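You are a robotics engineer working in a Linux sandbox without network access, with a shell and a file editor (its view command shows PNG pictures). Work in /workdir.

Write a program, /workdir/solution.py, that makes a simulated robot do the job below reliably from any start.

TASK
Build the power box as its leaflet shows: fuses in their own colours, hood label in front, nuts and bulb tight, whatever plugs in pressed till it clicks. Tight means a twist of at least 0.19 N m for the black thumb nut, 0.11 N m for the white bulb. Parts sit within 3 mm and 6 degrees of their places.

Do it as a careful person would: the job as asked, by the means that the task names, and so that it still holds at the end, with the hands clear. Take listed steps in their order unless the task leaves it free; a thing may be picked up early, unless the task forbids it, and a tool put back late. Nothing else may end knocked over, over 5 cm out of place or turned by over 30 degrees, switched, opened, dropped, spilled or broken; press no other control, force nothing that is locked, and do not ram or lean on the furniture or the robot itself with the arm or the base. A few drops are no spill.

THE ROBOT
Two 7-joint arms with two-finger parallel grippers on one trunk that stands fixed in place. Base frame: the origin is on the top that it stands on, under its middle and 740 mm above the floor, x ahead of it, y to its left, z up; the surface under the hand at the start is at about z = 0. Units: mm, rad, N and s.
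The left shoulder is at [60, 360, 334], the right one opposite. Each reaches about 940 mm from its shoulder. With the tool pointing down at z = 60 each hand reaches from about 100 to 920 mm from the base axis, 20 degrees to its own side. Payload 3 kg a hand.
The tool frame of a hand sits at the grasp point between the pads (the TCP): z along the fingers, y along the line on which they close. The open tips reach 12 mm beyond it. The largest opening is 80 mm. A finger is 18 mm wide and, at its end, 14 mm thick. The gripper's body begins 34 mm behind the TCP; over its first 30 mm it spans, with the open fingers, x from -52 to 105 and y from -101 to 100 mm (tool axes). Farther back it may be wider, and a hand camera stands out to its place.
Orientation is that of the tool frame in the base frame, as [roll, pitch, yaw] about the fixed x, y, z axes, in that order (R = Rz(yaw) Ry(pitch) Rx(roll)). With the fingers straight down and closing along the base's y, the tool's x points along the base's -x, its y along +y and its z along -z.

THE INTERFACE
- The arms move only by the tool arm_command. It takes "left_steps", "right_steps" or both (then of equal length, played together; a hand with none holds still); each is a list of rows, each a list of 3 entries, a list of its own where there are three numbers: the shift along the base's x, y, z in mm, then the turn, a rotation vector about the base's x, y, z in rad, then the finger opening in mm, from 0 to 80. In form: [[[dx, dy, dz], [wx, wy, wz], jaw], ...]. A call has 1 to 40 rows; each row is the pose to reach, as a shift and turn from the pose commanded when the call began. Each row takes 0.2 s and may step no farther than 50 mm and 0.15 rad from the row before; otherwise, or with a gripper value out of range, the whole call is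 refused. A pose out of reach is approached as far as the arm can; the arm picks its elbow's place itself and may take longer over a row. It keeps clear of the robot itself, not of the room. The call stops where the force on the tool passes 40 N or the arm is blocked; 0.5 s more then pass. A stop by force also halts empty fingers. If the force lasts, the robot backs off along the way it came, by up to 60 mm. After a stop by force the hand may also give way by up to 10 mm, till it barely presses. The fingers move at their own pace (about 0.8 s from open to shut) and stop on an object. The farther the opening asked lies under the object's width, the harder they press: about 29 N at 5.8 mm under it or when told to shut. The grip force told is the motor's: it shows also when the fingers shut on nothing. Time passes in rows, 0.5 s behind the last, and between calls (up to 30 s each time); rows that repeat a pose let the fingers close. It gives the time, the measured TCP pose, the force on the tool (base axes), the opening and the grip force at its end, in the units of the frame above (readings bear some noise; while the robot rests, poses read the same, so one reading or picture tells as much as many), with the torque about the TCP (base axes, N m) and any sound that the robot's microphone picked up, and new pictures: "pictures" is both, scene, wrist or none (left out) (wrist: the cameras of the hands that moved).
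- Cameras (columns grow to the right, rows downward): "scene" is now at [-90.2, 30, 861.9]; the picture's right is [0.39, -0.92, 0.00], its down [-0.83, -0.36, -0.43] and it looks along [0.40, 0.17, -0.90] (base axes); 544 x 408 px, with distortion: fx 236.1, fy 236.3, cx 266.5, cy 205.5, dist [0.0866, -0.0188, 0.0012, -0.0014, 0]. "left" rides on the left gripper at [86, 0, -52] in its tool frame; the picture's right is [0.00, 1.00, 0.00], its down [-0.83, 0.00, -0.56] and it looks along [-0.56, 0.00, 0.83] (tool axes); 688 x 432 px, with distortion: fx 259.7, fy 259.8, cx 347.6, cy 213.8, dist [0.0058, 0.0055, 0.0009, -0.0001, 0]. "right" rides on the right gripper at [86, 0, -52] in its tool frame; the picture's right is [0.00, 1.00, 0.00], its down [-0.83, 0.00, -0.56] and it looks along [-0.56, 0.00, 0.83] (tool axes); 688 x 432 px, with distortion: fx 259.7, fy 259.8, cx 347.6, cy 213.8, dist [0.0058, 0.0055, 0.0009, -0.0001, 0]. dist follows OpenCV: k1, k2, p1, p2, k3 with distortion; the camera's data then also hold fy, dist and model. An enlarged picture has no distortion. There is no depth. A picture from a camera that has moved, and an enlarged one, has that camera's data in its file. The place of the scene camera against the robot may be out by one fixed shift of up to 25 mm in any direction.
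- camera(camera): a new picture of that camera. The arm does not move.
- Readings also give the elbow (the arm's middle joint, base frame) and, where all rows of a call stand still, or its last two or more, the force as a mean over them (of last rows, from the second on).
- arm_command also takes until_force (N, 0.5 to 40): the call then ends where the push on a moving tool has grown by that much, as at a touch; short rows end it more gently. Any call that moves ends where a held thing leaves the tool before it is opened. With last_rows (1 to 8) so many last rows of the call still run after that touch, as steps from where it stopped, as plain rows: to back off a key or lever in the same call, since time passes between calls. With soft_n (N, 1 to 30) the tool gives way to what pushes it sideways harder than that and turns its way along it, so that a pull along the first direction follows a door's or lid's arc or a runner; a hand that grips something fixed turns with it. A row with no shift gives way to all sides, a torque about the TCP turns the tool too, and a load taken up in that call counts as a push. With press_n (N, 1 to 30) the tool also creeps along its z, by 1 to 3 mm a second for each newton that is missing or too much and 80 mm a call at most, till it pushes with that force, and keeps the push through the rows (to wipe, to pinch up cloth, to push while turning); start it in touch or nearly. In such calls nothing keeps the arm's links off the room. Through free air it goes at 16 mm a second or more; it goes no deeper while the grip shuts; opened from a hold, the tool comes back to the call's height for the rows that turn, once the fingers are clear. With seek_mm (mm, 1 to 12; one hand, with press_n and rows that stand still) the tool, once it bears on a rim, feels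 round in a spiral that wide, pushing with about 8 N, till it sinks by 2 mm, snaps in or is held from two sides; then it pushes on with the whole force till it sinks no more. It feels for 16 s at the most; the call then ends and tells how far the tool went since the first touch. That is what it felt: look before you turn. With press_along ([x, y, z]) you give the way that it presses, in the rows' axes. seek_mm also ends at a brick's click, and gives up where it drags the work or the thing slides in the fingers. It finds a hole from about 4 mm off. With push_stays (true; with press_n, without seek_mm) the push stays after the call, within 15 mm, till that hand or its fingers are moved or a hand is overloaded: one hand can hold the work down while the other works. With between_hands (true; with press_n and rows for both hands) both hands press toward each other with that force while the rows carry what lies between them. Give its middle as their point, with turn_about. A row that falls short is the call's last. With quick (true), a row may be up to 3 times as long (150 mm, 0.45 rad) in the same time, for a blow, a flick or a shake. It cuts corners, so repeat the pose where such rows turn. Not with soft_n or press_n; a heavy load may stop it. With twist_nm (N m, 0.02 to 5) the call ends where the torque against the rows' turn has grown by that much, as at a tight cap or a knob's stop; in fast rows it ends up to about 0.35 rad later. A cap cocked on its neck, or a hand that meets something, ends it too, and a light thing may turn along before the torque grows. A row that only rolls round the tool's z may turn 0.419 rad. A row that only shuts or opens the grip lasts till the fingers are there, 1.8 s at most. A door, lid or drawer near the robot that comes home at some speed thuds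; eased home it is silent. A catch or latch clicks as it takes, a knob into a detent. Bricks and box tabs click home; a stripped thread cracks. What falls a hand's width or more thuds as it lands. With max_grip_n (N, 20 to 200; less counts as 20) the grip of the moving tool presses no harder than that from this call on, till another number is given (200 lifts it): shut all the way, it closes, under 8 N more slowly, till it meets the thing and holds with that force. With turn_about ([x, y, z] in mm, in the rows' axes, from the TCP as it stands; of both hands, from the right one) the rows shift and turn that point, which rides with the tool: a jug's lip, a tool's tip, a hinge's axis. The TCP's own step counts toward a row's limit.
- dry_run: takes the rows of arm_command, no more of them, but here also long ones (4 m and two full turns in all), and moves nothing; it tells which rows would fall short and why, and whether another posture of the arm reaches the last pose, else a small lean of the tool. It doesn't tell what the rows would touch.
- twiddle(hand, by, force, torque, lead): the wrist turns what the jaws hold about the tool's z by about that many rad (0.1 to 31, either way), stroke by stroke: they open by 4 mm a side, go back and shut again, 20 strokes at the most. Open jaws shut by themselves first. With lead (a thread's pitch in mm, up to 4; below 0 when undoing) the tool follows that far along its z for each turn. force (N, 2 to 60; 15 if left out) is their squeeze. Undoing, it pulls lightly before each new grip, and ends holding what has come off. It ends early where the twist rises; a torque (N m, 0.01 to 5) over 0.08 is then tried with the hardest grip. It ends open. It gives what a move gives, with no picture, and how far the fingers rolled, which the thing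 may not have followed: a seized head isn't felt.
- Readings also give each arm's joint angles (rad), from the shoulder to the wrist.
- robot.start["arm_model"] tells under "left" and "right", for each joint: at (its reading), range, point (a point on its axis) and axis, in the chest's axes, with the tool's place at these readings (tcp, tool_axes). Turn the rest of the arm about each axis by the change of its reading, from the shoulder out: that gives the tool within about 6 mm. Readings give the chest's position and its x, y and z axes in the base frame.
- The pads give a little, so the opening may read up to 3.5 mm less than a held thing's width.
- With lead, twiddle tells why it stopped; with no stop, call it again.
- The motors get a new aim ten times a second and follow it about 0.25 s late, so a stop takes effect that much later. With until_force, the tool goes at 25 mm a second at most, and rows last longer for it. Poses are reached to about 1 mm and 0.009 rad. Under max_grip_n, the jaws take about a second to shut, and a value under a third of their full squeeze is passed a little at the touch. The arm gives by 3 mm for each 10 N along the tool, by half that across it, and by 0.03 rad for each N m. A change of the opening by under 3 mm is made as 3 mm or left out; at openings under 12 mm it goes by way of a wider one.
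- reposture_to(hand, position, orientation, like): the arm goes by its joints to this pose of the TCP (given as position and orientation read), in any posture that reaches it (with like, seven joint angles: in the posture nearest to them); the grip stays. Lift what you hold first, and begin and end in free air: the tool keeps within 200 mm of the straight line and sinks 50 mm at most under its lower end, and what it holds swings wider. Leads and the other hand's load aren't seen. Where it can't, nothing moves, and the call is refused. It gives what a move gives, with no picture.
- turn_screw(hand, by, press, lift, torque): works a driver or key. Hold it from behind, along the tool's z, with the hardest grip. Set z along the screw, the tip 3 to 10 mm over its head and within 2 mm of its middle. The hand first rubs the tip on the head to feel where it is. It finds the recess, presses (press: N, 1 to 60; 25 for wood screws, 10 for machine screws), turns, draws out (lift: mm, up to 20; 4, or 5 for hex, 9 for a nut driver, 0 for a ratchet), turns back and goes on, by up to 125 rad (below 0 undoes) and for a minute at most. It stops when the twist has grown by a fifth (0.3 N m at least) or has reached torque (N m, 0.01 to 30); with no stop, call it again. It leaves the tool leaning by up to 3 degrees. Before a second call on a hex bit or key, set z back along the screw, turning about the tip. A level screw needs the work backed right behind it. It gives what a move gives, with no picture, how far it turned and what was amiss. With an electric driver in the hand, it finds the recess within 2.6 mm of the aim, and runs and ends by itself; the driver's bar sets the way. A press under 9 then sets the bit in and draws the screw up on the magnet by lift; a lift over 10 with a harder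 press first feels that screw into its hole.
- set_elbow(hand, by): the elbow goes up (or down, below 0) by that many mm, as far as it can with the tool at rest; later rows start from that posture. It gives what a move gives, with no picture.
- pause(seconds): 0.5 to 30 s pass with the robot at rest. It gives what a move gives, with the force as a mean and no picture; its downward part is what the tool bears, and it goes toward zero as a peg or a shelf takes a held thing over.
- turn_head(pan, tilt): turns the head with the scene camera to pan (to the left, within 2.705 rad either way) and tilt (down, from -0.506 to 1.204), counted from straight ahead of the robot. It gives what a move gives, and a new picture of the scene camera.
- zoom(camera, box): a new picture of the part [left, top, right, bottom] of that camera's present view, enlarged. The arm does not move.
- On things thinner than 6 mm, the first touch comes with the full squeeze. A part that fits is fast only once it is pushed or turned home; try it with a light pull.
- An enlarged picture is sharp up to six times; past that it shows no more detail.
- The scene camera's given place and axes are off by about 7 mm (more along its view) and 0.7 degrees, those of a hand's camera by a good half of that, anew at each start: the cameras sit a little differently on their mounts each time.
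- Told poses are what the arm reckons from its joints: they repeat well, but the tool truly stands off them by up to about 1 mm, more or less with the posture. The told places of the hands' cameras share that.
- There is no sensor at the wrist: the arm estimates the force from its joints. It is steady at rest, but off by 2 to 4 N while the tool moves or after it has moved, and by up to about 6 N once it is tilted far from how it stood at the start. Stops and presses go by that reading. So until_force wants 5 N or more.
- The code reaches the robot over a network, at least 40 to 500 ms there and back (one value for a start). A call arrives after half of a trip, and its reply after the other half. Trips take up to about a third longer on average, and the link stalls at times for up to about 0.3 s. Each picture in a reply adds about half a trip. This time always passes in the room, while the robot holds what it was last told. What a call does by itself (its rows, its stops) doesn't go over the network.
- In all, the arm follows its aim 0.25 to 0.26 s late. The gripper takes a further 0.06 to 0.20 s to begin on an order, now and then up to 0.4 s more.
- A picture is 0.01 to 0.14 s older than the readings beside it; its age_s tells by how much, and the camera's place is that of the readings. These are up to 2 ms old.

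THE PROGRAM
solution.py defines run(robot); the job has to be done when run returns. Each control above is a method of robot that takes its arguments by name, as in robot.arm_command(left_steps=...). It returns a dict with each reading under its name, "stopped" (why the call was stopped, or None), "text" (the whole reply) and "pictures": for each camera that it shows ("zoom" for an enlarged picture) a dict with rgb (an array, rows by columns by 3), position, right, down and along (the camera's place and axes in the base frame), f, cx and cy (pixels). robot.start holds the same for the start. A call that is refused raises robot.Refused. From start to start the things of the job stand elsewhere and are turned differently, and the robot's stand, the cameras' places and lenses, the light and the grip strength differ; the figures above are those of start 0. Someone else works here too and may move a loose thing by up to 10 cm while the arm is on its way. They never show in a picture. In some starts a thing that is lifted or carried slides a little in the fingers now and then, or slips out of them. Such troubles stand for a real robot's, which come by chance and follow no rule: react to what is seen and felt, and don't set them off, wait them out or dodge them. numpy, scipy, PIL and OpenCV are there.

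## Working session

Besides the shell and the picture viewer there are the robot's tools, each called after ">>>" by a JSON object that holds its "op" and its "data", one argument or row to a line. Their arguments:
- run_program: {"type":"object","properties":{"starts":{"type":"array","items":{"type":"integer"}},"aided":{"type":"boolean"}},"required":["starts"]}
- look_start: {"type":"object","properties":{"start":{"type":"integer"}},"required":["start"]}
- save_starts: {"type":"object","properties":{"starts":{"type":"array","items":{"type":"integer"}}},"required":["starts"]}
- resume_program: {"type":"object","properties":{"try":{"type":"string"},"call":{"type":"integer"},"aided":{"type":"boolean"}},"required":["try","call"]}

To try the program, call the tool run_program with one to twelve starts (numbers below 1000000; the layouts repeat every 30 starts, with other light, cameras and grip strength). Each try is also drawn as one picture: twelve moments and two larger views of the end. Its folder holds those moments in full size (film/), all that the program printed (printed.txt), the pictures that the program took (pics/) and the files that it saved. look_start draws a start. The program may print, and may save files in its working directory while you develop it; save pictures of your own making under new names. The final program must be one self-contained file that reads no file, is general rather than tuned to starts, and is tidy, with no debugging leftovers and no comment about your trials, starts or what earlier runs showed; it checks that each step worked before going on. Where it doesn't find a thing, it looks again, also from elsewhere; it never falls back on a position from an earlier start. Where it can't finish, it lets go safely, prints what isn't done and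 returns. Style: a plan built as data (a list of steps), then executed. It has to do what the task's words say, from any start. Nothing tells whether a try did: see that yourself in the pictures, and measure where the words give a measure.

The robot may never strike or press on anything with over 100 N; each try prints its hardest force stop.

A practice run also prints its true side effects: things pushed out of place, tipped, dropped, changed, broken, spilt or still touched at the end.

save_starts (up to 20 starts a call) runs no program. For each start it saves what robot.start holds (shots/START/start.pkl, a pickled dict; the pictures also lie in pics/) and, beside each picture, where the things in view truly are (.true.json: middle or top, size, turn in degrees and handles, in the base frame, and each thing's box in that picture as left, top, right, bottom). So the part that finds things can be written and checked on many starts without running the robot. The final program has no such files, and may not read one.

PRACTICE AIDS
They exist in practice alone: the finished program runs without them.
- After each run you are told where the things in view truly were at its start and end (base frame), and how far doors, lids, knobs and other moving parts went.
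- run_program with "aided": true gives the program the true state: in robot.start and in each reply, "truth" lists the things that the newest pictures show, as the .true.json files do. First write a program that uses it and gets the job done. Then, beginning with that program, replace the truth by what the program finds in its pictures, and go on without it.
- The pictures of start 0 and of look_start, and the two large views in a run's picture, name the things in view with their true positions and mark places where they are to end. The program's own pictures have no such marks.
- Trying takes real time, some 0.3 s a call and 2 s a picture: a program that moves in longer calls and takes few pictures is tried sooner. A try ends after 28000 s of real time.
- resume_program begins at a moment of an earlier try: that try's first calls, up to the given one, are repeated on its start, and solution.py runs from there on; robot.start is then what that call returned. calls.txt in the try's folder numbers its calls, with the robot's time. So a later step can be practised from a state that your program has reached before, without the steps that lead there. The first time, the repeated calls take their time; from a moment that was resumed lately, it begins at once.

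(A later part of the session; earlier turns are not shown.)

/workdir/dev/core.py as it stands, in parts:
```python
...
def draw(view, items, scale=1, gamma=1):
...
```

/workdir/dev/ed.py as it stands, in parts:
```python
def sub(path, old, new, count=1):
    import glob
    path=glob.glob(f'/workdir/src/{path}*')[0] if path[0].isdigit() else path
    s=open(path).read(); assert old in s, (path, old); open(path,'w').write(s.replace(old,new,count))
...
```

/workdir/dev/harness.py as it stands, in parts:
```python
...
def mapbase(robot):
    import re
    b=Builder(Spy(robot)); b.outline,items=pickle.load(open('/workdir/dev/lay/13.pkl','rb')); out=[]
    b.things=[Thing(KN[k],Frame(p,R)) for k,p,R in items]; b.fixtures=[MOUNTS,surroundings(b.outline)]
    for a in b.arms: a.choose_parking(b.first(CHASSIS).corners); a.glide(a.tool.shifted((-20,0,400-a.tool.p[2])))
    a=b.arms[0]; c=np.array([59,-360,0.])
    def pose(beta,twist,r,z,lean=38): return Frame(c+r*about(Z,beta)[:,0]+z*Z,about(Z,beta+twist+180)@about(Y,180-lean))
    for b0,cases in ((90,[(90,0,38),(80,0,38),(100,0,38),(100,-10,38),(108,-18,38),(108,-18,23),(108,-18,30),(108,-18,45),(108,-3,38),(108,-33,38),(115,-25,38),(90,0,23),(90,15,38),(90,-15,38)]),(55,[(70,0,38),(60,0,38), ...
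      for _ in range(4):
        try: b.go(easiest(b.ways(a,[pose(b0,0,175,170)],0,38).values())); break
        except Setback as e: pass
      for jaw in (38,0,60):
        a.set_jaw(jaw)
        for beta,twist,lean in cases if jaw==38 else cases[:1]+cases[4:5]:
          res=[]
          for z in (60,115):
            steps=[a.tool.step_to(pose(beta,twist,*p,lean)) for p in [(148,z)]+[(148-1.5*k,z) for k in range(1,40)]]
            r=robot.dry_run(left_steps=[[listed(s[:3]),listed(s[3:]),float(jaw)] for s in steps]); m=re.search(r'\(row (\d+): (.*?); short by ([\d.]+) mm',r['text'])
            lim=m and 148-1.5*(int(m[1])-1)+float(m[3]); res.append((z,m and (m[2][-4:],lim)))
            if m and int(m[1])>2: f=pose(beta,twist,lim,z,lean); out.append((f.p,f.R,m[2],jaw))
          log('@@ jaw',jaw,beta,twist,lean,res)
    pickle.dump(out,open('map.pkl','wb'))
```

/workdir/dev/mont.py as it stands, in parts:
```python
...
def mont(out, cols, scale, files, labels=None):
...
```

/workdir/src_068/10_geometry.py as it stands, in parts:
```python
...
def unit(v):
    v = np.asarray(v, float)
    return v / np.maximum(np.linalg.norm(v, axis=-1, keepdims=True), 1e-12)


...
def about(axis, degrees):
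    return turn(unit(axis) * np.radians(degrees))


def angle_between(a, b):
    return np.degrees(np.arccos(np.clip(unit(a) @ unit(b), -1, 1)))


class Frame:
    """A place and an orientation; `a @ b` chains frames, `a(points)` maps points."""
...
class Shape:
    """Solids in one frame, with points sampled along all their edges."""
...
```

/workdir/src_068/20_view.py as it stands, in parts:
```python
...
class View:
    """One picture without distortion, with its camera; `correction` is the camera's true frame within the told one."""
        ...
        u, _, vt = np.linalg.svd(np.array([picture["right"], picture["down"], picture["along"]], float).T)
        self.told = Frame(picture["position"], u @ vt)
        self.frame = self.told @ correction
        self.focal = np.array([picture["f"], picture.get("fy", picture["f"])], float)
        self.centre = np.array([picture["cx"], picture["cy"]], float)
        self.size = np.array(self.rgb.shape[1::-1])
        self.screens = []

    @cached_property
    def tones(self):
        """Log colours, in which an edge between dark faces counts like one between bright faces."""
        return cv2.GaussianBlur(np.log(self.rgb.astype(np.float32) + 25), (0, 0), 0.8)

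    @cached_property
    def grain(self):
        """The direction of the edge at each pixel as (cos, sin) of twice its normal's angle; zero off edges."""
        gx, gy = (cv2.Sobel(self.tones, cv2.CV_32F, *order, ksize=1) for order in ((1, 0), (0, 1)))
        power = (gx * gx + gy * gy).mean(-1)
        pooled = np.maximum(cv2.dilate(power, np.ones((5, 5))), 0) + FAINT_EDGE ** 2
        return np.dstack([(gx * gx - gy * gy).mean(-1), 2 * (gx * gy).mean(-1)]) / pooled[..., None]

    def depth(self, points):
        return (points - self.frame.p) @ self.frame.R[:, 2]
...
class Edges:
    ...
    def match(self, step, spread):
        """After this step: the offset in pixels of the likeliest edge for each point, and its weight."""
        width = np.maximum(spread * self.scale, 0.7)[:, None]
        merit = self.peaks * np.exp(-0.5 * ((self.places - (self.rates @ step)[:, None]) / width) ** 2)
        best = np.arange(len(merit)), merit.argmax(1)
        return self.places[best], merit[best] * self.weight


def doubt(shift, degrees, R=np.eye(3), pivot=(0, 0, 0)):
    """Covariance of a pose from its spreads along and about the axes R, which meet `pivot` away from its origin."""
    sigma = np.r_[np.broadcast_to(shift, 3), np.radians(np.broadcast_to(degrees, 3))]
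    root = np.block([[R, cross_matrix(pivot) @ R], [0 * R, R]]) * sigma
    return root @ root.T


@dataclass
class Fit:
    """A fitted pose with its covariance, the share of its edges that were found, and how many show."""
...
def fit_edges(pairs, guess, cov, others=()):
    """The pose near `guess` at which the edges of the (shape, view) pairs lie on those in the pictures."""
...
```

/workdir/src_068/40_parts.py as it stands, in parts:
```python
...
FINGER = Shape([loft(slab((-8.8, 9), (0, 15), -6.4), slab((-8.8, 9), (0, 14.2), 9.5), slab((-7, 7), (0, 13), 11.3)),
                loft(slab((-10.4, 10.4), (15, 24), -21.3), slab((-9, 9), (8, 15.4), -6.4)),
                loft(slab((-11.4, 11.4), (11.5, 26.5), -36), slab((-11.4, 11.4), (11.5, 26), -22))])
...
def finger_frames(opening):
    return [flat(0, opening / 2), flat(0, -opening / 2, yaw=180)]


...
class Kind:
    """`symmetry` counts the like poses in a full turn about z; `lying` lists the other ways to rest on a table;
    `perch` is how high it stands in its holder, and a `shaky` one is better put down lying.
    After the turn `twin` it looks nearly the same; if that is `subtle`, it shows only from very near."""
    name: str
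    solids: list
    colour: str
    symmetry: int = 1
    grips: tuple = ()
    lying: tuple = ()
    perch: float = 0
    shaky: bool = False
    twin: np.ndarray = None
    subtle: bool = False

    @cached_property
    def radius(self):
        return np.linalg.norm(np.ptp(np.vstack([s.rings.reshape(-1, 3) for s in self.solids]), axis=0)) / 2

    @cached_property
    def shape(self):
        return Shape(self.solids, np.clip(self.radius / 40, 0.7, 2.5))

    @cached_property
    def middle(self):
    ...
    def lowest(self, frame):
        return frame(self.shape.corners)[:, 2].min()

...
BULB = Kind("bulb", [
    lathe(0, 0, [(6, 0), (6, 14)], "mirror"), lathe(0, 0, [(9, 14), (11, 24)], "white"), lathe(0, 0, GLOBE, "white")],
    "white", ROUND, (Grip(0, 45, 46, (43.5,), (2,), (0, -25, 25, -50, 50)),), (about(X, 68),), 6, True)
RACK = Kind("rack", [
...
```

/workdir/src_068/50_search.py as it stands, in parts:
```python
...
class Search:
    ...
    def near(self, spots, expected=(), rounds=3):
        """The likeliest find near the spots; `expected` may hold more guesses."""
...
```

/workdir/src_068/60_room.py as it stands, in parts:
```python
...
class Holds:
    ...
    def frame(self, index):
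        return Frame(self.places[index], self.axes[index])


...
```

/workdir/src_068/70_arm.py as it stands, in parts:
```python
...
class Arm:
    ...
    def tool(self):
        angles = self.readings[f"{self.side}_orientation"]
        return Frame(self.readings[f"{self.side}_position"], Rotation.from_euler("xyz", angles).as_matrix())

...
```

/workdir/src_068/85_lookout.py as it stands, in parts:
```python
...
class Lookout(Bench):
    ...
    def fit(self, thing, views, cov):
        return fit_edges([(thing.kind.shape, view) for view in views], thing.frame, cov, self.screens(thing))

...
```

```bash
cd /workdir; sed -n '1,60p' src/50_search.py; sed -n '98,111p' src/50_search.py; sed -n '/def look/,/def panorama/p;/def grasp/,/def let_loose/p' src/70_arm.py; sed -n '/^def hoodtest/,/^def /p' dev/harness.py; grep -n "^def \|^class " dev/harness.py dev/core.py dev/tr.py
```

```text
# ---------------------------------------------------------------------------
# Finding things
# ---------------------------------------------------------------------------

RESTING = 0.35


def table_colour(view):
    """The colour of the table in a view of most of it."""
    pixels = view.project(np.mgrid[0:550:10, -400:400:10, 0:1].reshape(3, -1).T)
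    columns, rows = pixels[view.inside(pixels)].astype(int).T
    return np.median(view.rgb[rows, columns], 0)


def suitabilities(rgb, table):
    """How well pixels suit each of COLOURS, judged against the table's colour."""
    def suitability(bounds):
        inside = [np.minimum(f - low, high - f) / soft for f, (low, high), soft in zip(features, bounds, (0.04, 0.04, 0.12))]
        return np.clip(np.minimum.reduce(inside), -1, 1)

    logs = np.log((rgb + np.float32(8)) / np.float32(table + 8))
    features = logs[..., 0] - logs[..., 1], logs[..., 2] - logs[..., 1], logs.max(-1)
    maps, black = {colour: suitability(bounds) for colour, bounds in COLOURS.items()}, suitability(BLACK)
    for colour, also in (("dark", black), ("green", np.minimum(black, 0.4)), ("print", np.minimum(-maps["table"], 0.15))):
        maps[colour] = np.maximum(maps[colour], also)
    return list(maps.values())


class Tints:
    """How well each pixel of a view suits each of COLOURS, from -1 to 1; 0 where the fingers are in the way."""

    TAKEN = -0.3

    def __init__(self, view, table):
        self.view, self.lids = view, np.zeros(view.rgb.shape[:2], np.float16)
        self.maps, smooth = np.zeros((len(COLOURS), *view.rgb.shape[:2]), np.float16), cv2.GaussianBlur(view.rgb, (3, 3), 0)
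        for top in range(0, len(smooth), 64):
            self.maps[:, top:top + 64] = suitabilities(smooth[top:top + 64], table)
        self.maps[:, view.rgb.max(-1) == 0] = 0
        for shape, frame in view.screens:
            for solid in shape.solids:
                self.maps[(slice(None), *self.cover(frame(solid.rings), 1.5))] = 0

    def of(self, colour):
        return self.maps[list(COLOURS).index(colour)]

    def cover(self, corners, margin):
        """Rows and columns of the pixels on a convex body that is grown by `margin` mm."""
        points = self.view.before(corners.reshape(-1, 3))
        if len(points) == 0:
            return np.zeros((2, 0), int)
        hull = cv2.convexHull(np.round(self.view.project(points)).astype(np.int32))
        mask = np.zeros(self.maps.shape[1:], np.uint8)
        cv2.fillConvexPoly(mask, hull, 1)
        pad = int(2 * abs(margin) * self.view.focal[0] / max(self.view.depth(points).mean(), 50))
        cv2.polylines(mask, [hull], True, int(margin >= 0), 1 + pad)
        x, y, wide, high = cv2.boundingRect(mask)
        rows, columns = np.nonzero(mask[y:y + high, x:x + wide])
        columns, rows = np.clip(pixels / shrink, 0, np.array(small.shape[::-1]) - 1).astype(int).T
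        return cv2.GaussianBlur(small, (0, 0), 1.2)[rows, columns] * self.view.inside(pixels)

    def agreement(self, kind, places, axes):
        """For many poses of a kind: the area that shows in its colours less that which doesn't, and all that shows."""
        points, normals, colours = kind.paint
        points = placed(points, places, axes)
        rays = self.view.frame.p - points
        facing = np.maximum(0, np.einsum("npi,npi->np", rays, normals @ axes.transpose(0, 2, 1)))
        facing *= self.view.frame.p[2] ** 2 * np.einsum("npi,npi->np", rays, rays) ** -1.5
        values = self.at(colours, points)
        return (facing * values).sum(1), (facing * (values != 0)).sum(1)


    def grasp(self, thing):
        """Shuts the fingers, which stand open around a thing, and makes it the load; tells whether they got it."""
        jaw, across = self.jaw, self.tool.R[:, 1]
        self.set_jaw(0)
        if abs(self.opening + JAW_ROOM - jaw) > 4.5:
            self.set_jaw(jaw)
            return False
        thing.put(thing.frame.shifted(across * (across @ (self.tool.p - thing.middle))), self)
        self.load = thing
        return True

    def let_loose(self):
    def look(self, points, border=12):
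        """A view of these points, with so many mm around them."""
        self.lens.frame = self.tool @ self.camera
        pixels = np.clip(self.lens.project(points), 0, self.lens.size)
        pad = border * self.lens.focal[0] / max(self.lens.depth(points).mean(), 60)
        return self.view(self.zoom(pixels.min(0) - pad, pixels.max(0) + pad))

    def panorama(self, tiles):
def hoodtest(robot):
    spy=Spy(robot); spy.start=pickle.load(open('/workdir/shots/19/start.pkl','rb')); b=Builder(spy); b.arms[0].readings.update({k:v for k,v in robot.start.items() if k.startswith(('left_','right_'))})
    a=min(b.arms,key=lambda a:a.opening if a.tool.p[2]<200 else 99); b.other(a).parked=True; b.other(a).parking=b.other(a).q
    b.outline=np.array([[-70,-560],[730,-560],[740,850],[-64,850.]]); b.fixtures=[MOUNTS,surroundings(b.outline)]; step=PLAN[13]
    host=Thing(CHASSIS,flat(301,239,0,yaw=-85)); hood=Thing(HOOD,Frame()); b.things=[hood,host]; hood.put(b.seat(step).raised(1.5),a); a.load=hood; a.jaw=0
    log('@@ tool',a.side,a.tool,robot.start['text'][-300:].replace('\n','|'))
    a.press(9); b.release(a,host); log('@@ calib',a.calibrate()); b.table_colours[a]=np.array([150,140,110.])
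    old=host.frame; b.refit(host,[a.look(host.corners)],doubt((1.5,1.5,0.5),(0.2,0.2,0.6))); host.put(old); b.inspect(step,a,hood); log('@@ after inspect',hood.carrier is host,hood.frame,host.frame); hood.put(hood.frame,host)
    for _ in range(2):
        try: b.finish(step,hood); log('@@ finished'); break
        except Setback as e: log('!!',e); hood.put(hood.frame,host)
def mapbase(robot):
dev/harness.py:7:class Spy:
dev/harness.py:26:def log(*a):
dev/harness.py:29:class Pk(pickle.Pickler):
dev/harness.py:35:class Un(pickle.Unpickler):
dev/harness.py:37:def save(b,name):
dev/harness.py:40:def restore(robot,path):
dev/harness.py:49:def snap(view,items,label):
dev/harness.py:51:def wrap(cls,name):
dev/harness.py:55:def keep(name,obj):
dev/harness.py:59:def _(f,b,t,views,*covs):
dev/harness.py:66:def _(f,b,arm,h,*a):
dev/harness.py:74:def _(f,*a):
dev/harness.py:77:def _(f,se,spots,expected=(),rounds=3):
dev/harness.py:87:def _(f,b,arm,t):
dev/harness.py:98:def _(f,b,step):
dev/harness.py:105:def finish(b,stop=len(PLAN)):
dev/harness.py:111:def whole(robot,stop=len(PLAN)):
dev/harness.py:113:def resume(robot,path,stop=len(PLAN)): G['maxsb']=4; finish(restore(robot,path),stop)
dev/harness.py:114:def dropping(robot,p=0.7,first=0,stop=len(PLAN),path=None):
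dev/harness.py:141:def cramp(robot,natural=()):
dev/harness.py:185:def corner(robot):
dev/harness.py:192:def hoodtest(robot):
dev/harness.py:203:def mapbase(robot):
dev/core.py:7:def draw(view, items, scale=1, gamma=1):
dev/core.py:16:def hef(v): return Frame(v[:3],turn(v[3:]))
dev/tr.py:4:def kind_of(n): return next(k for s,k in KINDS.items() if s in n)
dev/tr.py:5:def truth(s): return json.load(open(f'/workdir/shots/{s%30}/pics/000_scene.true.json'))['things']
dev/tr.py:6:def tframe(t):
```

```bash
cd /workdir; cat dev/core.py | head -16; sed -n '1,58p;96,113p' dev/harness.py | cut -c1-220; grep -n "camera" src/70_arm.py | head -8; sed -n '/^class Thing/,/^class Bench/p' src/80_bench.py; for s in 324 325 327 329 320; do ls runs/068_start$s/pics | grep png | sort -n | tail -12 | tr '\n' ' '; echo; done
```

```text
import glob, pickle, sys, os, json
_here=os.path.dirname(os.path.abspath(__file__))
for _f in sorted(glob.glob(_here+'/../'+os.environ.get('SRC','src')+'/*.py')):
    exec(compile(open(_f).read(), _f, 'exec'))
np.set_printoptions(precision=2,suppress=True,linewidth=170)
from mont import mont
def draw(view, items, scale=1, gamma=1):
    im=np.ascontiguousarray((255*(view.rgb[...,::-1]/255.)**gamma).astype(np.uint8))
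    if scale!=1: im=cv2.resize(im,None,fx=scale,fy=scale,interpolation=cv2.INTER_CUBIC)
    for shape,frame in items:
        i=shape.seen_edges(frame.inv(view.frame.p)); P=frame(shape.points[i])
        P=P[(view.depth(P)>10)]; P=P[~view.screened(P)] if len(P) else P
        for u in (view.project(P)+.5)*scale-.5:
            if 0<=u[0]<im.shape[1]-2 and 0<=u[1]<im.shape[0]-1: im[int(round(u[1])),int(round(u[0]))]=(0,255,0); im[int(round(u[1]))+1-1,int(round(u[0]))+1]=(0,255,0)
    return im
def hef(v): return Frame(v[:3],turn(v[3:]))
"""development harness: logs calls, saves / restores state"""
from tr import *
import warnings; warnings.filterwarnings('ignore',message='Gimbal')
import resource, core, time, gzip, copyreg, io, builtins, traceback
KN={k.name:k for k in vars(core).values() if isinstance(k,Kind)}
D=np.array([1,1,1,57.3,57.3,57.3])
class Spy:
    def __init__(s,robot,n0=0):
        s._r=robot; s.n=n0; s.start=robot.start; s.Refused=robot.Refused; s.log=open('log.txt','w',buffering=1); G['spy']=s
    def __getattr__(s,name):
        f=getattr(s._r,name)
        def call(**k):
            s.n+=1
            a={x:(y if 'steps' not in x else '%dx(%.1f %.1f %.1f r%.1f j%.0f)'%(len(y),*y[-1][0],57.3*np.linalg.norm(y[-1][1]),y[-1][2])) for x,y in k.items() if x not in('like','orientation','position','press_along','tu
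            try: r=f(**k)
            except s.Refused as e: s.n-=1; log(s.n,name[:6],k.get('hand'),np.round(k.get('position',0)),'REFUSED',str(e)[:60]); raise
            side=k.get('hand') or ('left' if 'left_steps' in k else 'right')
            if name!='zoom' and side+'_position' in r:
                known=('time_s','left_','right_','chest','head ','left joints','right joints','stops so far')
                rest=['touch' if 'changed by as much' in l else l for l in r['text'].split('\n') if l and not l.startswith(known)]
                log(s.n,name[:6],side[0],' '.join(str(y) if 'steps' in x else f'{x}={y:.3g}' for x,y in a.items() if x!='hand'),'-> t',r['time_s'],*r[side+'_position'],'F',*r[side+'_contact_force'],'w',r[side+'_gripper_w
                    'Tz',r[side+'_wrist_torque'][2],*(['q',*r[side+'_joint angles']] if name=='reposture_to' else []))
            return r
        return call
G={}
def log(*a):
    if 'spy' in G: print(*a,file=G['spy'].log)
    elif G.get('echo'): print(*a)
class Pk(pickle.Pickler):
    def persistent_id(s,o):
        if isinstance(o,Kind) and o.name in KN: return o.name
        if isinstance(o,Spy): return 'spy'
        if isinstance(o,Relief): return 'rgb'
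        if isinstance(o,np.ndarray) and o.ndim==3 and o.dtype==np.uint8: return 'rgb'
class Un(pickle.Unpickler):
    def persistent_load(s,p): return G.get('spy') if p=='spy' else None if p=='rgb' else KN[p]
def save(b,name):
    with gzip.open(f'state_{name}.pkl','wb',1) as f: Pk(f).dump((G['spy'].n,b))
    log('== state',name,'call',G['spy'].n)
def restore(robot,path):
    spy=Spy(robot) if robot else None; n,b=Un(gzip.open(path)).load()
    if spy: spy.n=n
    b.reliefs={}; b.__dict__.setdefault('expected',10)
    for a in b.arms:
        if not hasattr(a,'parking'):
            a.choose_parking(b.first(CHASSIS).corners); a.parked&=a.parking[0]==-2.2
    if robot: b.arms[0].readings.update({k:v for k,v in robot.start.items() if k.startswith(('left_','right_'))})
    return b
def snap(view,items,label):
    if 'spy' in G: os.makedirs('s',exist_ok=True); cv2.imwrite('s%04d_%s.jpg'%(G['spy'].n,label.replace(' ','')),draw(view,items),[1,85])
def wrap(cls,name):
    def deco(g):
        f=getattr(cls,name); setattr(cls,name,lambda *a,**k:g(f,*a,**k))
    return deco
def keep(name,obj):
    if 'spy' in G and G.get('keep'):
        with gzip.open('k%04d_%s.pkl'%(G['spy'].n,name.replace(' ','')),'wb',1) as f: pickle.dump(obj,f)
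@wrap(Lookout,'refit')
            log('--',name,*['%s cost %.1f jaw %.0f %s'%(x.arm.side,x.cost,x.jaw,x.tool) if isinstance(x,Way) else '%s %s'%(x.kind.name,x.frame) if isinstance(x,Thing) else '' for x in a],'cpu %.0f'%time.process_time()); 
@wrap(Builder,'advance')
def _(f,b,step):
    if 'spy' in G: save(b,'%04d'%G['spy'].n)
    try: return f(b,step)
    except Setback as e:
        log('!! SETBACK',e); G['sb']=G.get('sb',0)+1
        if G['sb']>G.get('maxsb',25): raise RuntimeError('too many setbacks')
        raise
def finish(b,stop=len(PLAN)):
    t0=time.time()
    try:
        while len(b.built)<stop and b.carry_out(PLAN[len(b.built)]): log('==== done',PLAN[len(b.built)-1].name)
    except Exception: traceback.print_exc(limit=-4); log(traceback.format_exc())
    b.let_go(); print('built',len(b.built),'calls',G['spy'].n,'cpu %.0f'%time.process_time(),'MB',resource.getrusage(0).ru_maxrss//1024)
def whole(robot,stop=len(PLAN)):
    b=Builder(Spy(robot)); b.survey(); finish(b,stop)
def resume(robot,path,stop=len(PLAN)): G['maxsb']=4; finish(restore(robot,path),stop)
31:    """One arm with its gripper and camera. `readings` is shared by both arms and kept up to date."""
63:    def camera(self):
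64:        """The camera's frame within the tool's."""
220:        return self.robot.zoom(camera=self.side, box=box)["pictures"]["zoom"]
232:        self.lens.frame = self.tool @ self.camera
238:        """The camera's whole view, put together from tiles x tiles enlarged pictures."""
252:        """Finds where the camera truly sits on the gripper from pictures of the fingers."""
267:        """The tool pose that aims the camera from `eye` at `target`, with the fingers toward the bearing."""
class Thing:
    """A thing on its own, in a hand or built into another thing; `local` is its frame within that carrier's.

    `ghosts` are poses at which it was expected in vain, `searches` counts how often it wasn't found anywhere, and
    `sightings` are the latest views of a pose that is still in doubt."""
    kind: Kind
    local: Frame
    carrier: object = None
    lost: bool = False
    ghosts: list = field(default_factory=list)
    searches: int = 0
    sightings: list = ()

    @property
    def frame(self):
        return self.carrier.frame @ self.local if self.carrier else self.local

    @property
    def middle(self):
        return self.frame(self.kind.middle)

    @property
    def corners(self):
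        return self.frame(self.kind.shape.corners)

    @property
    def top(self):
        return np.r_[self.middle[:2], self.corners[:, 2].max()]

    @property
    def height_doubt(self):
        return RESTING if usualness(self.kind, self.frame) >= 0 else 1.5

    def put(self, frame, carrier=None):
        self.local, self.carrier, self.lost, self.sightings = (carrier.frame.inv @ frame if carrier else frame), carrier, False, ()

    def lose(self, last):
        self.local, self.carrier, self.lost = last, None, True

    def is_near(self, other, mm):
        return other is not self and np.linalg.norm(other.middle - self.middle) < self.kind.radius + other.kind.radius + mm

    def is_under(self, other):
        return self.kind.shape.gaps(self.frame.inv([(*other.middle[:2], 5)]))[0] < 10

    def bears(self, other):
        return not other.carrier and self.kind.shape.gaps(self.frame.inv(other.frame.p[None]))[0] < 0


def surroundings(outline):
    """The wall behind the table and the benches beside it."""
    (_, right), (far, left) = np.sort(outline, 0)[1:3]
    return Kind("surroundings", [block(far + 195, 0, 400, 2000, 0, 1500, None),
                                 *(block(400, y, 1100, 800, 0, 280, None) for y in (right - 500, left + 500))], None)


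class Bench:
741_zoom.png 744_zoom.png 752_zoom.png 755_zoom.png 756_zoom.png 759_zoom.png 766_zoom.png 767_zoom.png 783_zoom.png 786_zoom.png 815_zoom.png 816_zoom.png 
847_zoom.png 850_zoom.png 857_zoom.png 863_zoom.png 864_zoom.png 867_zoom.png 874_zoom.png 875_zoom.png 882_zoom.png 885_zoom.png 912_zoom.png 913_zoom.png 
762_zoom.png 765_zoom.png 773_zoom.png 777_zoom.png 778_zoom.png 781_zoom.png 788_zoom.png 789_zoom.png 797_zoom.png 800_zoom.png 828_zoom.png 829_zoom.png 
791_zoom.png 794_zoom.png 802_zoom.png 806_zoom.png 807_zoom.png 810_zoom.png 817_zoom.png 818_zoom.png 825_zoom.png 828_zoom.png 855_zoom.png 856_zoom.png 
739_zoom.png 742_zoom.png 749_zoom.png 754_zoom.png 755_zoom.png 758_zoom.png 766_zoom.png 767_zoom.png 775_zoom.png 778_zoom.png 807_zoom.png 808_zoom.png 
```

```bash
cd /workdir; cat > dev/e1.py <<'E'
import sys; sys.path.insert(0,'/workdir/dev')
from ed import *
sub('40','''    After the turn `twin` it looks nearly the same; if that is `subtle`, it shows only from very near."""''',
'''    After the turn `twin` it looks nearly the same; if that is `subtle`, it shows only from very near.
    If its last solid is a ball, `ball` is the height of its centre, and the other solids are its stalk."""''')
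sub('40','''    subtle: bool = False

''','''    subtle: bool = False
    ball: float = 0

''')
sub('40','''    @cached_property
    def middle(self):
        return (self.shape''','''    @cached_property
    def stalk_and_ball(self):
        return Shape(self.solids[:-1], 1), Shape(self.solids[-1:], 1)

    @cached_property
    def middle(self):
        return (self.shape''')
sub('40','''(about(X, 68),), 6, True)''','''(about(X, 68), about(X, 180)), 6, True,
    ball=43.5)''')
sub('50','''@dataclass
class Find:''','''def fit_stalk(kind, views, frame, others, degrees):
    """Fits the stalk of a ball by itself, turning it about the ball's centre."""
    (stalk, ball), cov = kind.stalk_and_ball, doubt(0.2, degrees, pivot=kind.ball * frame.R[:, 2])
    return fit_edges([(stalk, view) for view in views], frame, cov, [*others, (ball, frame)])


def stalk_evidence(fit):
    return (fit.support - 0.35) * fit.shown


def swivelled(kind, views, frame, others):
    """A ball's outline doesn't tell how it is turned: the fit of its stalk that is best of all ways round."""
    turns = [about(Z, yaw) @ about(X, tilt) for tilt in range(0, 181, 30)
             for yaw in np.linspace(0, 360, int(1 + 11.5 * np.sin(np.radians(tilt))), endpoint=False)]
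    poses = [Frame(frame(kind.ball * Z), R) @ Frame(-kind.ball * Z) for R in turns]
    fits = [fit_stalk(kind, views, pose, others, 10) for pose in poses if kind.lowest(pose) > -8]
    fits = [fit_stalk(kind, views, fit.frame, others, 4) for fit in sorted(fits, key=stalk_evidence)[-4:]]
    return max(fits, key=stalk_evidence)


@dataclass
class Find:''')
E
python dev/e1.py; grep -n "class Shape" -A12 src/10_geometry.py | head -20; sed -n '62,66p;222,229p' src/70_arm.py
cat > dev/t25.py <<'E'
import sys; sys.path.insert(0,'/workdir/dev')
from core import *
import time
def load(run,n):
    p=f'/workdir/runs/068_start{run}/pics/{n:03d}_zoom'; d=json.load(open(p+'.json')); d['rgb']=cv2.imread(p+'.png')[...,::-1]; return View(d)
CAM=Frame((86,0,-52),np.array([[0,1,0],[-.8290,0,-.5592],[-.5592,0,.8290]]).T)
cases=[(322,795,(116/.33,83/.33)),(322,852,(112/.33,80/.33)),(322,864,(114/.33,73/.33)),(322,867,(114/.33,74/.33)),(322,804,0),(322,807,0),(322,817,0),(322,876,0),(322,882,0),
 (321,964,(344,216)),(321,975,(344,248)),(321,987,(344,248)),(321,990,(344,220)),(321,1058,(344,280)),(321,1068,(344,200)),(321,1071,(344,200)),(321,1081,(348,232)),(321,1086,(344,232)),(321,1001,0),(321,1004,0),
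 (324,752,0),(324,755,0),(325,857,0),(325,863,0),(327,773,0),(327,777,0),(329,802,0),(329,806,0),(320,749,0),(320,754,0)]
part=int(sys.argv[1]); ims=[];labs=[]
for run,n,px in cases[part::2]:
    v=load(run,n); tool=v.frame@CAM.inv; t0=time.process_time()
    if px:
        ray=v.frame.R@np.r_[(np.array(px)-v.centre)/v.focal,1]; c=v.frame.p+ray*(22.5-v.frame.p[2])/ray[2]; cov=doubt((3,3,1),0.05); op=57
    else: c=tool((0,0,2.3)); cov=doubt(1.5,0.05); op=44
    v.screens=[(FINGER,tool@f) for f in finger_frames(op if not px else 70)]
    f=Frame(c,np.eye(3))@Frame(-43.5*Z); g=fit_edges([(BULB.stalk_and_ball[1],v)],f,cov); f=g.frame
    th=fit_stalk(BULB,[v],(Frame(f(43.5*Z),tool.R@about(Y,180))@Frame(-43.5*Z)),[],3)
    s=swivelled(BULB,[v],f,[]); d=-s.frame.R[:,2]; los=unit(f(43.5*Z)-v.frame.p)
    print(run,n,'globe %.2f'%g.support,'best sup %.2f shown %3.0f ev %5.1f'%(s.support,s.shown,stalk_evidence(s)),'slope %4.0f bear %4.0f los %3.0f'%(np.degrees(np.arcsin(d[2])),np.degrees(np.arctan2(d[1],d[0])),angle_between(d,los)),
      *(['| tool',tool.R.T@d,'std sup %.2f shown %.0f'%(th.support,th.shown)] if not px else []),'cpu %.1f'%(time.process_time()-t0))
    ims.append(draw(v,[(BULB.shape,s.frame)])); labs.append(f'{run} {n}')
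mont(f'/tmp/t25_{part}.png',5,0.42,ims,labs)
E
export OMP_NUM_THREADS=1; python dev/t25.py 0 > /tmp/a0 2>&1 & python dev/t25.py 1 > /tmp/a1 2>&1; wait; sort /tmp/a0 /tmp/a1; python dev/mont.py /tmp/t25.png 1 1 /tmp/t25_0.png /tmp/t25_1.png
```

```text
167:class Shape:
168-    """Solids in one frame, with points sampled along all their edges."""
169-
170-    def __init__(self, solids, spacing=1.5):
171-        self.solids, self.bodies = solids, []
172-        ends, normals, owner, count = [], [], [], 0
173-        for index, solid in enumerate(solids):
174-            m, n = solid.rings.shape[:2]
175-            ids = count + np.arange(m * n).reshape(m, n)
176-            count += m * n
177-            sides, top, planes = solid.faces()
178-            if not solid.mark:
179-                middle = solid.rings.mean((0, 1))
    @property
    def camera(self):
        """The camera's frame within the tool's."""
        return self.mount @ self.correction

    def fingers(self):
        return [(FINGER, self.tool @ frame) for frame in finger_frames(self.opening)]

    def view(self, picture):
        view = View(picture, self.correction)
        view.screens = self.fingers()
        return view

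320 749 globe 0.80 best sup 0.42 shown  65 ev   4.3 slope   -6 bear   99 los  84 | tool [-0.04  0.99  0.13] std sup 0.03 shown 57 cpu 3.1
320 754 globe 0.88 best sup 0.51 shown 117 ev  18.5 slope   20 bear -167 los 107 | tool [0.77 0.09 0.63] std sup 0.14 shown 53 cpu 3.2
321 1001 globe 0.23 best sup 0.45 shown   9 ev   0.9 slope  -63 bear -179 los  38 | tool [-0.32 -0.03  0.95] std sup 0.14 shown 52 cpu 3.5
321 1004 globe 0.26 best sup 0.71 shown  30 ev  10.8 slope  -10 bear  -44 los  81 | tool [-0.63  0.18 -0.75] std sup 0.02 shown 63 cpu 3.0
321 1058 globe 0.91 best sup 0.39 shown 193 ev   8.7 slope   88 bear  -62 los 172 cpu 2.2
321 1068 globe 0.76 best sup 0.37 shown 171 ev   3.9 slope   85 bear  152 los 140 cpu 2.4
321 1071 globe 0.77 best sup 0.41 shown 126 ev   7.6 slope   83 bear  159 los 130 cpu 3.2
321 1081 globe 0.82 best sup 0.00 shown   0 ev  -0.0 slope  -30 bear   18 los  29 cpu 2.4
321 1086 globe 0.80 best sup 0.43 shown 174 ev  13.8 slope   74 bear    7 los 166 cpu 2.5
321 964 globe 0.74 best sup 0.46 shown 170 ev  18.0 slope  -10 bear  175 los 139 cpu 2.3
321 975 globe 0.80 best sup 0.00 shown   0 ev  -0.0 slope  -38 bear  -35 los  36 cpu 2.3
321 987 globe 0.40 best sup 0.89 shown   6 ev   3.2 slope  -24 bear -167 los  33 cpu 2.2
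321 990 globe 0.38 best sup 0.00 shown   0 ev  -0.0 slope  -26 bear  153 los  24 cpu 2.2
322 795 globe 0.23 best sup 0.00 shown   0 ev  -0.0 slope  -61 bear  -15 los  25 cpu 2.4
322 804 globe 0.76 best sup 0.43 shown  84 ev   6.5 slope    8 bear  106 los  97 | tool [ 0.1   0.99 -0.06] std sup 0.02 shown 59 cpu 2.9
322 807 globe 0.91 best sup 0.56 shown  47 ev   9.7 slope   -4 bear -102 los  86 | tool [-0.08 -1.    0.  ] std sup 0.30 shown 53 cpu 2.9
322 817 globe 0.91 best sup 0.57 shown  47 ev  10.2 slope   -5 bear   69 los  86 | tool [-0.13  0.99 -0.05] std sup 0.28 shown 62 cpu 2.8
322 852 globe 0.77 best sup 0.33 shown 170 ev  -3.1 slope    1 bear   45 los 118 cpu 1.9
322 864 globe 0.67 best sup 0.47 shown 171 ev  20.5 slope   -8 bear   43 los 137 cpu 2.3
322 867 globe 0.62 best sup 0.57 shown 157 ev  34.9 slope  -10 bear   44 los 146 cpu 2.9
322 876 globe 0.66 best sup 0.45 shown 170 ev  16.5 slope   -9 bear   40 los 159 | tool [ 0.96 -0.15 -0.24] std sup 0.08 shown 63 cpu 3.0
322 882 globe 0.74 best sup 0.50 shown 171 ev  25.5 slope   61 bear  177 los 162 | tool [ 0.94 -0.15 -0.29] std sup 0.28 shown 60 cpu 3.0
324 752 globe 0.71 best sup 0.50 shown  55 ev   8.5 slope   -7 bear  -93 los  82 | tool [-0.11 -0.99  0.05] std sup 0.03 shown 63 cpu 3.2
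324 755 globe 0.81 best sup 0.44 shown 107 ev   9.5 slope    5 bear -115 los  95 | tool [ 0.08 -1.   -0.04] std sup 0.24 shown 66 cpu 3.3
325 857 globe 0.71 best sup 0.57 shown  88 ev  19.5 slope    6 bear  107 los 100 | tool [ 0.11 -0.99 -0.1 ] std sup 0.41 shown 57 cpu 3.1
325 863 globe 0.28 best sup 0.52 shown  83 ev  13.8 slope   -5 bear   60 los  87 | tool [0.01 1.   0.08] std sup 0.38 shown 45 cpu 3.2
327 773 globe 0.27 best sup 0.40 shown  55 ev   2.6 slope   34 bear   52 los 101 | tool [-0.34  0.38 -0.86] std sup 0.05 shown 61 cpu 3.3
327 777 globe 0.24 best sup 0.57 shown  43 ev   9.6 slope  -64 bear  148 los  52 | tool [-0.08  0.08  0.99] std sup 0.32 shown 55 cpu 3.3
329 802 globe 0.70 best sup 0.55 shown  41 ev   8.3 slope   -4 bear   62 los  83 | tool [-0.2   0.98 -0.08] std sup 0.32 shown 93 cpu 3.3
329 806 globe 0.74 best sup 0.51 shown  90 ev  14.6 slope    0 bear  168 los  93 | tool [ 0.04  1.   -0.02] std sup 0.36 shown 90 cpu 3.1
```

View /tmp/t25.png

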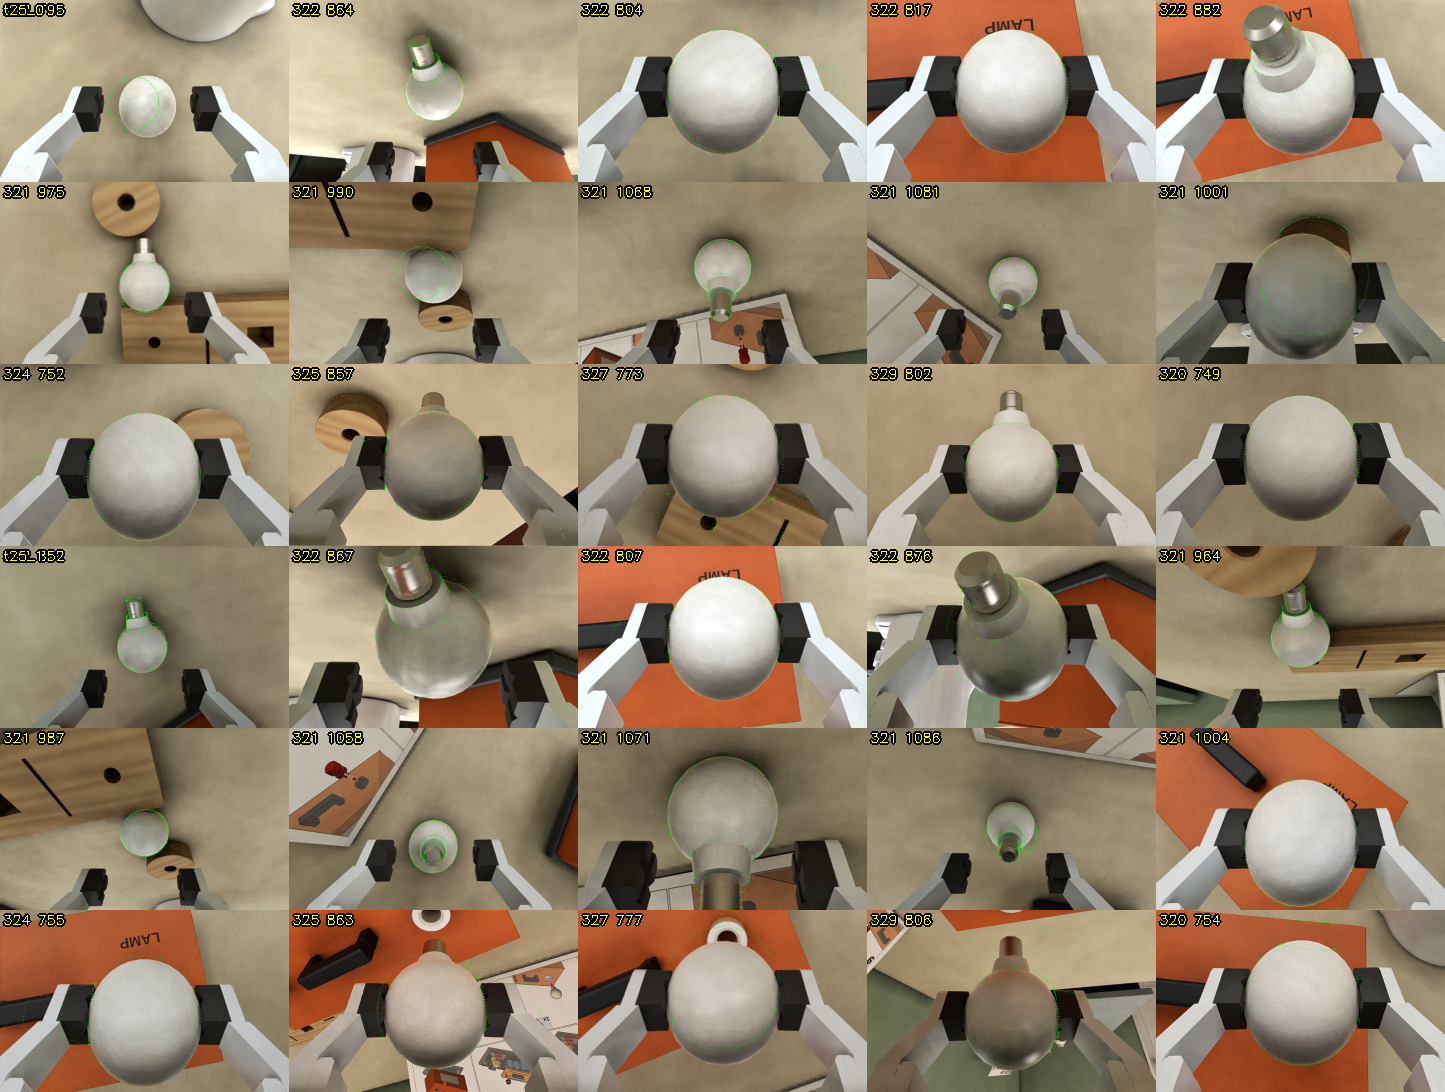

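```bash
cd /workdir; cp src_068/40_parts.py src_068/50_search.py src/; for f in $(ls -t runs/*/log.txt | head -150); do grep -A16 -E "^-- deliver  (bulb|thumb nut)" $f | head -0; done; python - <<'E'
import glob,re,os
rows=[]
for f in sorted(glob.glob('/workdir/runs/0[3-6]*/log.txt'))[-120:]:
    L=open(f).read().split('\n')
    for i,l in enumerate(L):
        m=re.match(r'-- screw +(bulb|thumb nut) \[([^\]]*)\]',l)
        if m: rows.append((m.group(1),float(m.group(2).split()[2]),f.split('/')[3]))
import numpy as np
for k in ('bulb','thumb nut'):
    z=sorted(r[1] for r in rows if r[0]==k); print(k,len(z),np.round(z,1)[::max(1,len(z)//30)])
E
sed -n '/def feel/,/def settle/p;/def press/,/def roll/p' src/70_arm.py; cat runs/068_start323/printed.txt | cut -c1-100 | sed -n '1,24p'
```

```text
bulb 35 [126.2 130.3 130.3 130.4 130.7 130.9 130.9 130.9 130.9 131.  131.  131.
 131.  131.1 131.1 131.2 131.3 131.3 131.3 131.3 131.3 131.4 131.4 131.4
 131.5 131.5 131.5 131.5 131.6 131.6 131.6 131.8 131.8 131.9 132.2]
thumb nut 132 [ 87.8  93.3  93.8  94.   94.1  94.2  94.4  94.4  94.4  94.5  94.5  94.6
  94.7  94.9  94.9  95.2  95.3  95.4  95.4  95.4  95.4  95.7  95.7  95.7
  95.7  95.7  95.8  96.   96.4  96.8 100.6 100.6 100.6]
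    def feel(self, goal, stride=5, force=6):
        """Glides until it touches something, and tells whether it did; a touch counts when it is felt twice at the same place."""
        for _ in range(5):
            start = self.tool.p
            if not self.glide(goal, stride, until_force=force):
                if self.is_at(goal, 3):
                    return False
                raise self.failure(goal, "the arm didn't get where it was sent")
            if np.linalg.norm(self.tool.p - start) < 1.5:
                break
        return True

    def close_in(self, start, goal):
        """Takes the open fingers over the last stretch to a hold."""
        self.settle(start)
        if self.feel(goal, 10, 8) and not self.is_at(goal, 2):
            raise self.failure(goal, "the fingers met something")
        self.settle(goal)

    def grasp(self, thing):
        """Shuts the fingers, which stand open around a thing, and makes it the load; tells whether they got it."""
        jaw, across = self.jaw, self.tool.R[:, 1]
        self.set_jaw(0)
        if abs(self.opening + JAW_ROOM - jaw) > 4.5:
            self.set_jaw(jaw)
            return False
        thing.put(thing.frame.shifted(across * (across @ (self.tool.p - thing.middle))), self)
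        self.load = thing
        return True

    def let_loose(self):
        self.load = None
        self.set_jaw(self.opening + JAW_ROOM + 0.5)

    def press(self, force, aside=(0, 0), rows=5, **options):
    def press(self, force, aside=(0, 0), rows=5, **options):
        """Pushes straight down with a force, and shifts sideways by so many mm as it does."""
        """Pushes straight down with a force, and shifts sideways by so many mm as it does."""
        steps = [np.r_[aside, np.zeros(4)] * (k + 1) / rows for k in range(rows)]
        steps = [np.r_[aside, np.zeros(4)] * (k + 1) / rows for k in range(rows)]
        return self.rows(steps, press_n=force, press_along=[0, 0, -1], **options)
        return self.rows(steps, press_n=force, press_along=[0, 0, -1], **options)


    def roll(self, angle, jaw, **options):
    def roll(self, angle, jaw, **options):
        """Sets the jaws, then rolls the tool about its own axis; returns why it was stopped, if it was."""
        self.jaw, shares = jaw, np.linspace(0, 1, 2 + int(abs(angle) / 0.39))
        return self.rows([np.r_[0, 0, 0, share * angle * self.tool.R[:, 2]] for share in shares], **options)

    def roll_back(self, start, jaw):
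        self.roll(self.tool.step_to(start)[3:] @ self.tool.R[:, 2], jaw)
        if not self.is_at(start, 1.2):
            self.settle(start)

    def set_jaw(self, opening):
        self.jaw = np.clip(opening, 0, 80)
        self.rows([np.zeros(6)])

    def reposture(self, q):
        """Goes by the joints to a posture; tells whether the robot found a way."""
        goal = self.chain.pose(q)
        try:
            stopped = self.order("reposture_to", hand=self.side, position=listed(goal.p), like=listed(q),
                                 orientation=listed(Rotation.from_matrix(goal.R).as_euler("xyz")))
        except Balk:
            return False
        self.parked = False
        if stopped or not self.is_at(goal, 12):
            raise Setback("the arm didn't get where it was sent")
        return True

    def swing(self, q):
        """Goes to a posture, in stages where the robot finds no way there at once."""
        for _ in range(5):
            if self.reposture(q):
                return
            if self.tool.is_near(self.chain.pose(q), 50, 15) and np.abs(q - self.q).max() < 0.5:
                return self.move(self.chain.pose(q))
            if not any(self.reposture(self.q + share * (q - self.q)) for share in (0.5, 0.3, 0.7, 0.15)):
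                break
        raise Balk("the robot finds no way there")

    def zoom(self, low, high):
        """An enlarged picture that holds at least the pixels between the two corners."""
        size = self.lens.size
        half = size / 2 * np.clip(((high - low) / size).max(), 1 / 6, 1)
        middle = np.clip((low + high) / 2, half, size - half)
        box = [int(round(v)) for v in (*(middle - half), *(middle + half))]
        return self.robot.zoom(camera=self.side, box=box)["pictures"]["zoom"]

    def fingers(self):
        return [(FINGER, self.tool @ frame) for frame in finger_frames(self.opening)]

    def view(self, picture):
        view = View(picture, self.correction)
        view.screens = self.fingers()
        return view

    def look(self, points, border=12):
        """A view of these points, with so many mm around them."""
        self.lens.frame = self.tool @ self.camera
        pixels = np.clip(self.lens.project(points), 0, self.lens.size)
        pad = border * self.lens.focal[0] / max(self.lens.depth(points).mean(), 60)
        return self.view(self.zoom(pixels.min(0) - pad, pixels.max(0) + pad))

    def panorama(self, tiles):
        """The camera's whole view, put together from tiles x tiles enlarged pictures."""
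        size, picture = self.lens.size * tiles, None
        for corner in itertools.product(range(tiles), repeat=2):
            low = self.lens.size * corner / tiles
            tile = self.zoom(low - 3, low + self.lens.size / tiles + 3)
            focal = self.lens.focal[0] * tiles
            picture = picture or dict(tile, rgb=np.zeros((*size[::-1], 3), np.uint8), f=focal, fy=focal,
                                      cx=(size[0] - 1) / 2, cy=(size[1] - 1) / 2)
            scale = focal / tile["f"]
            warp = np.c_[scale * np.eye(2), (size - 1) / 2 - scale * np.array([tile["cx"], tile["cy"]])]
            cv2.warpAffine(tile["rgb"], warp, tuple(size), picture["rgb"], borderMode=cv2.BORDER_TRANSPARENT)
        return self.view(picture)

    def calibrate(self):
        """Finds where the camera truly sits on the gripper from pictures of the fingers."""
        pairs = []
        for opening in (80, 16):
            self.set_jaw(opening)
            lines = finger_lines(self.opening)
            for points in np.split(self.tool(lines.points), 2 if opening > 40 else 1):
                view = self.look(points, 10)
                view.frame, view.screens = self.tool.inv @ view.told, []
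                pairs.append((lines, view))
        fit = fit_edges(pairs, Frame(), doubt(4.5, 0.35))
        if fit.support > 0.6:
            self.correction = self.mount.inv @ fit.frame.inv @ self.mount
        return fit.support > 0.6

    def facing(self, eye, target, bearing):
        """The tool pose that aims the camera from `eye` at `target`, with the fingers toward the bearing."""
        along = unit(np.subtract(target, eye))
        right = unit(np.cross(about(Z, bearing)[:, 0], along))
        return Frame(eye, np.c_[right, np.cross(along, right), along]) @ self.camera.inv
done: cell 1 into its well
done: cell 2 into its well
done: cell 3 into its well
done: cell 4 into its well
done: cell 5 into its well
done: cell 6 into its well
done: red fuse into the red holder
blue fuse into the blue holder: the arm didn't get where it was sent
blue fuse into the blue holder: the chassis isn't where it was
blue fuse into the blue holder: the thumb nut isn't where it was
blue fuse into the blue holder: the chassis isn't where it was
blue fuse into the blue holder: the chassis isn't where it was
blue fuse into the blue holder: the chassis isn't where it was
blue fuse into the blue holder: the thumb nut isn't where it was
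blue fuse into the blue holder: something is in the way of the blue fuse
blue fuse into the blue holder: something is in the way of the blue fuse
blue fuse into the blue holder: something is in the way of the blue fuse
blue fuse into the blue holder: the rack isn't where it was
blue fuse into the blue holder: the bulb isn't where it was
blue fuse into the blue holder: the chassis isn't where it was
blue fuse into the blue holder: the rack isn't where it was
blue fuse into the blue holder: the contact plate isn't where it was
blue fuse into the blue holder: the rack isn't where it was
blue fuse into the blue holder: something is in the way of the blue fuse
```

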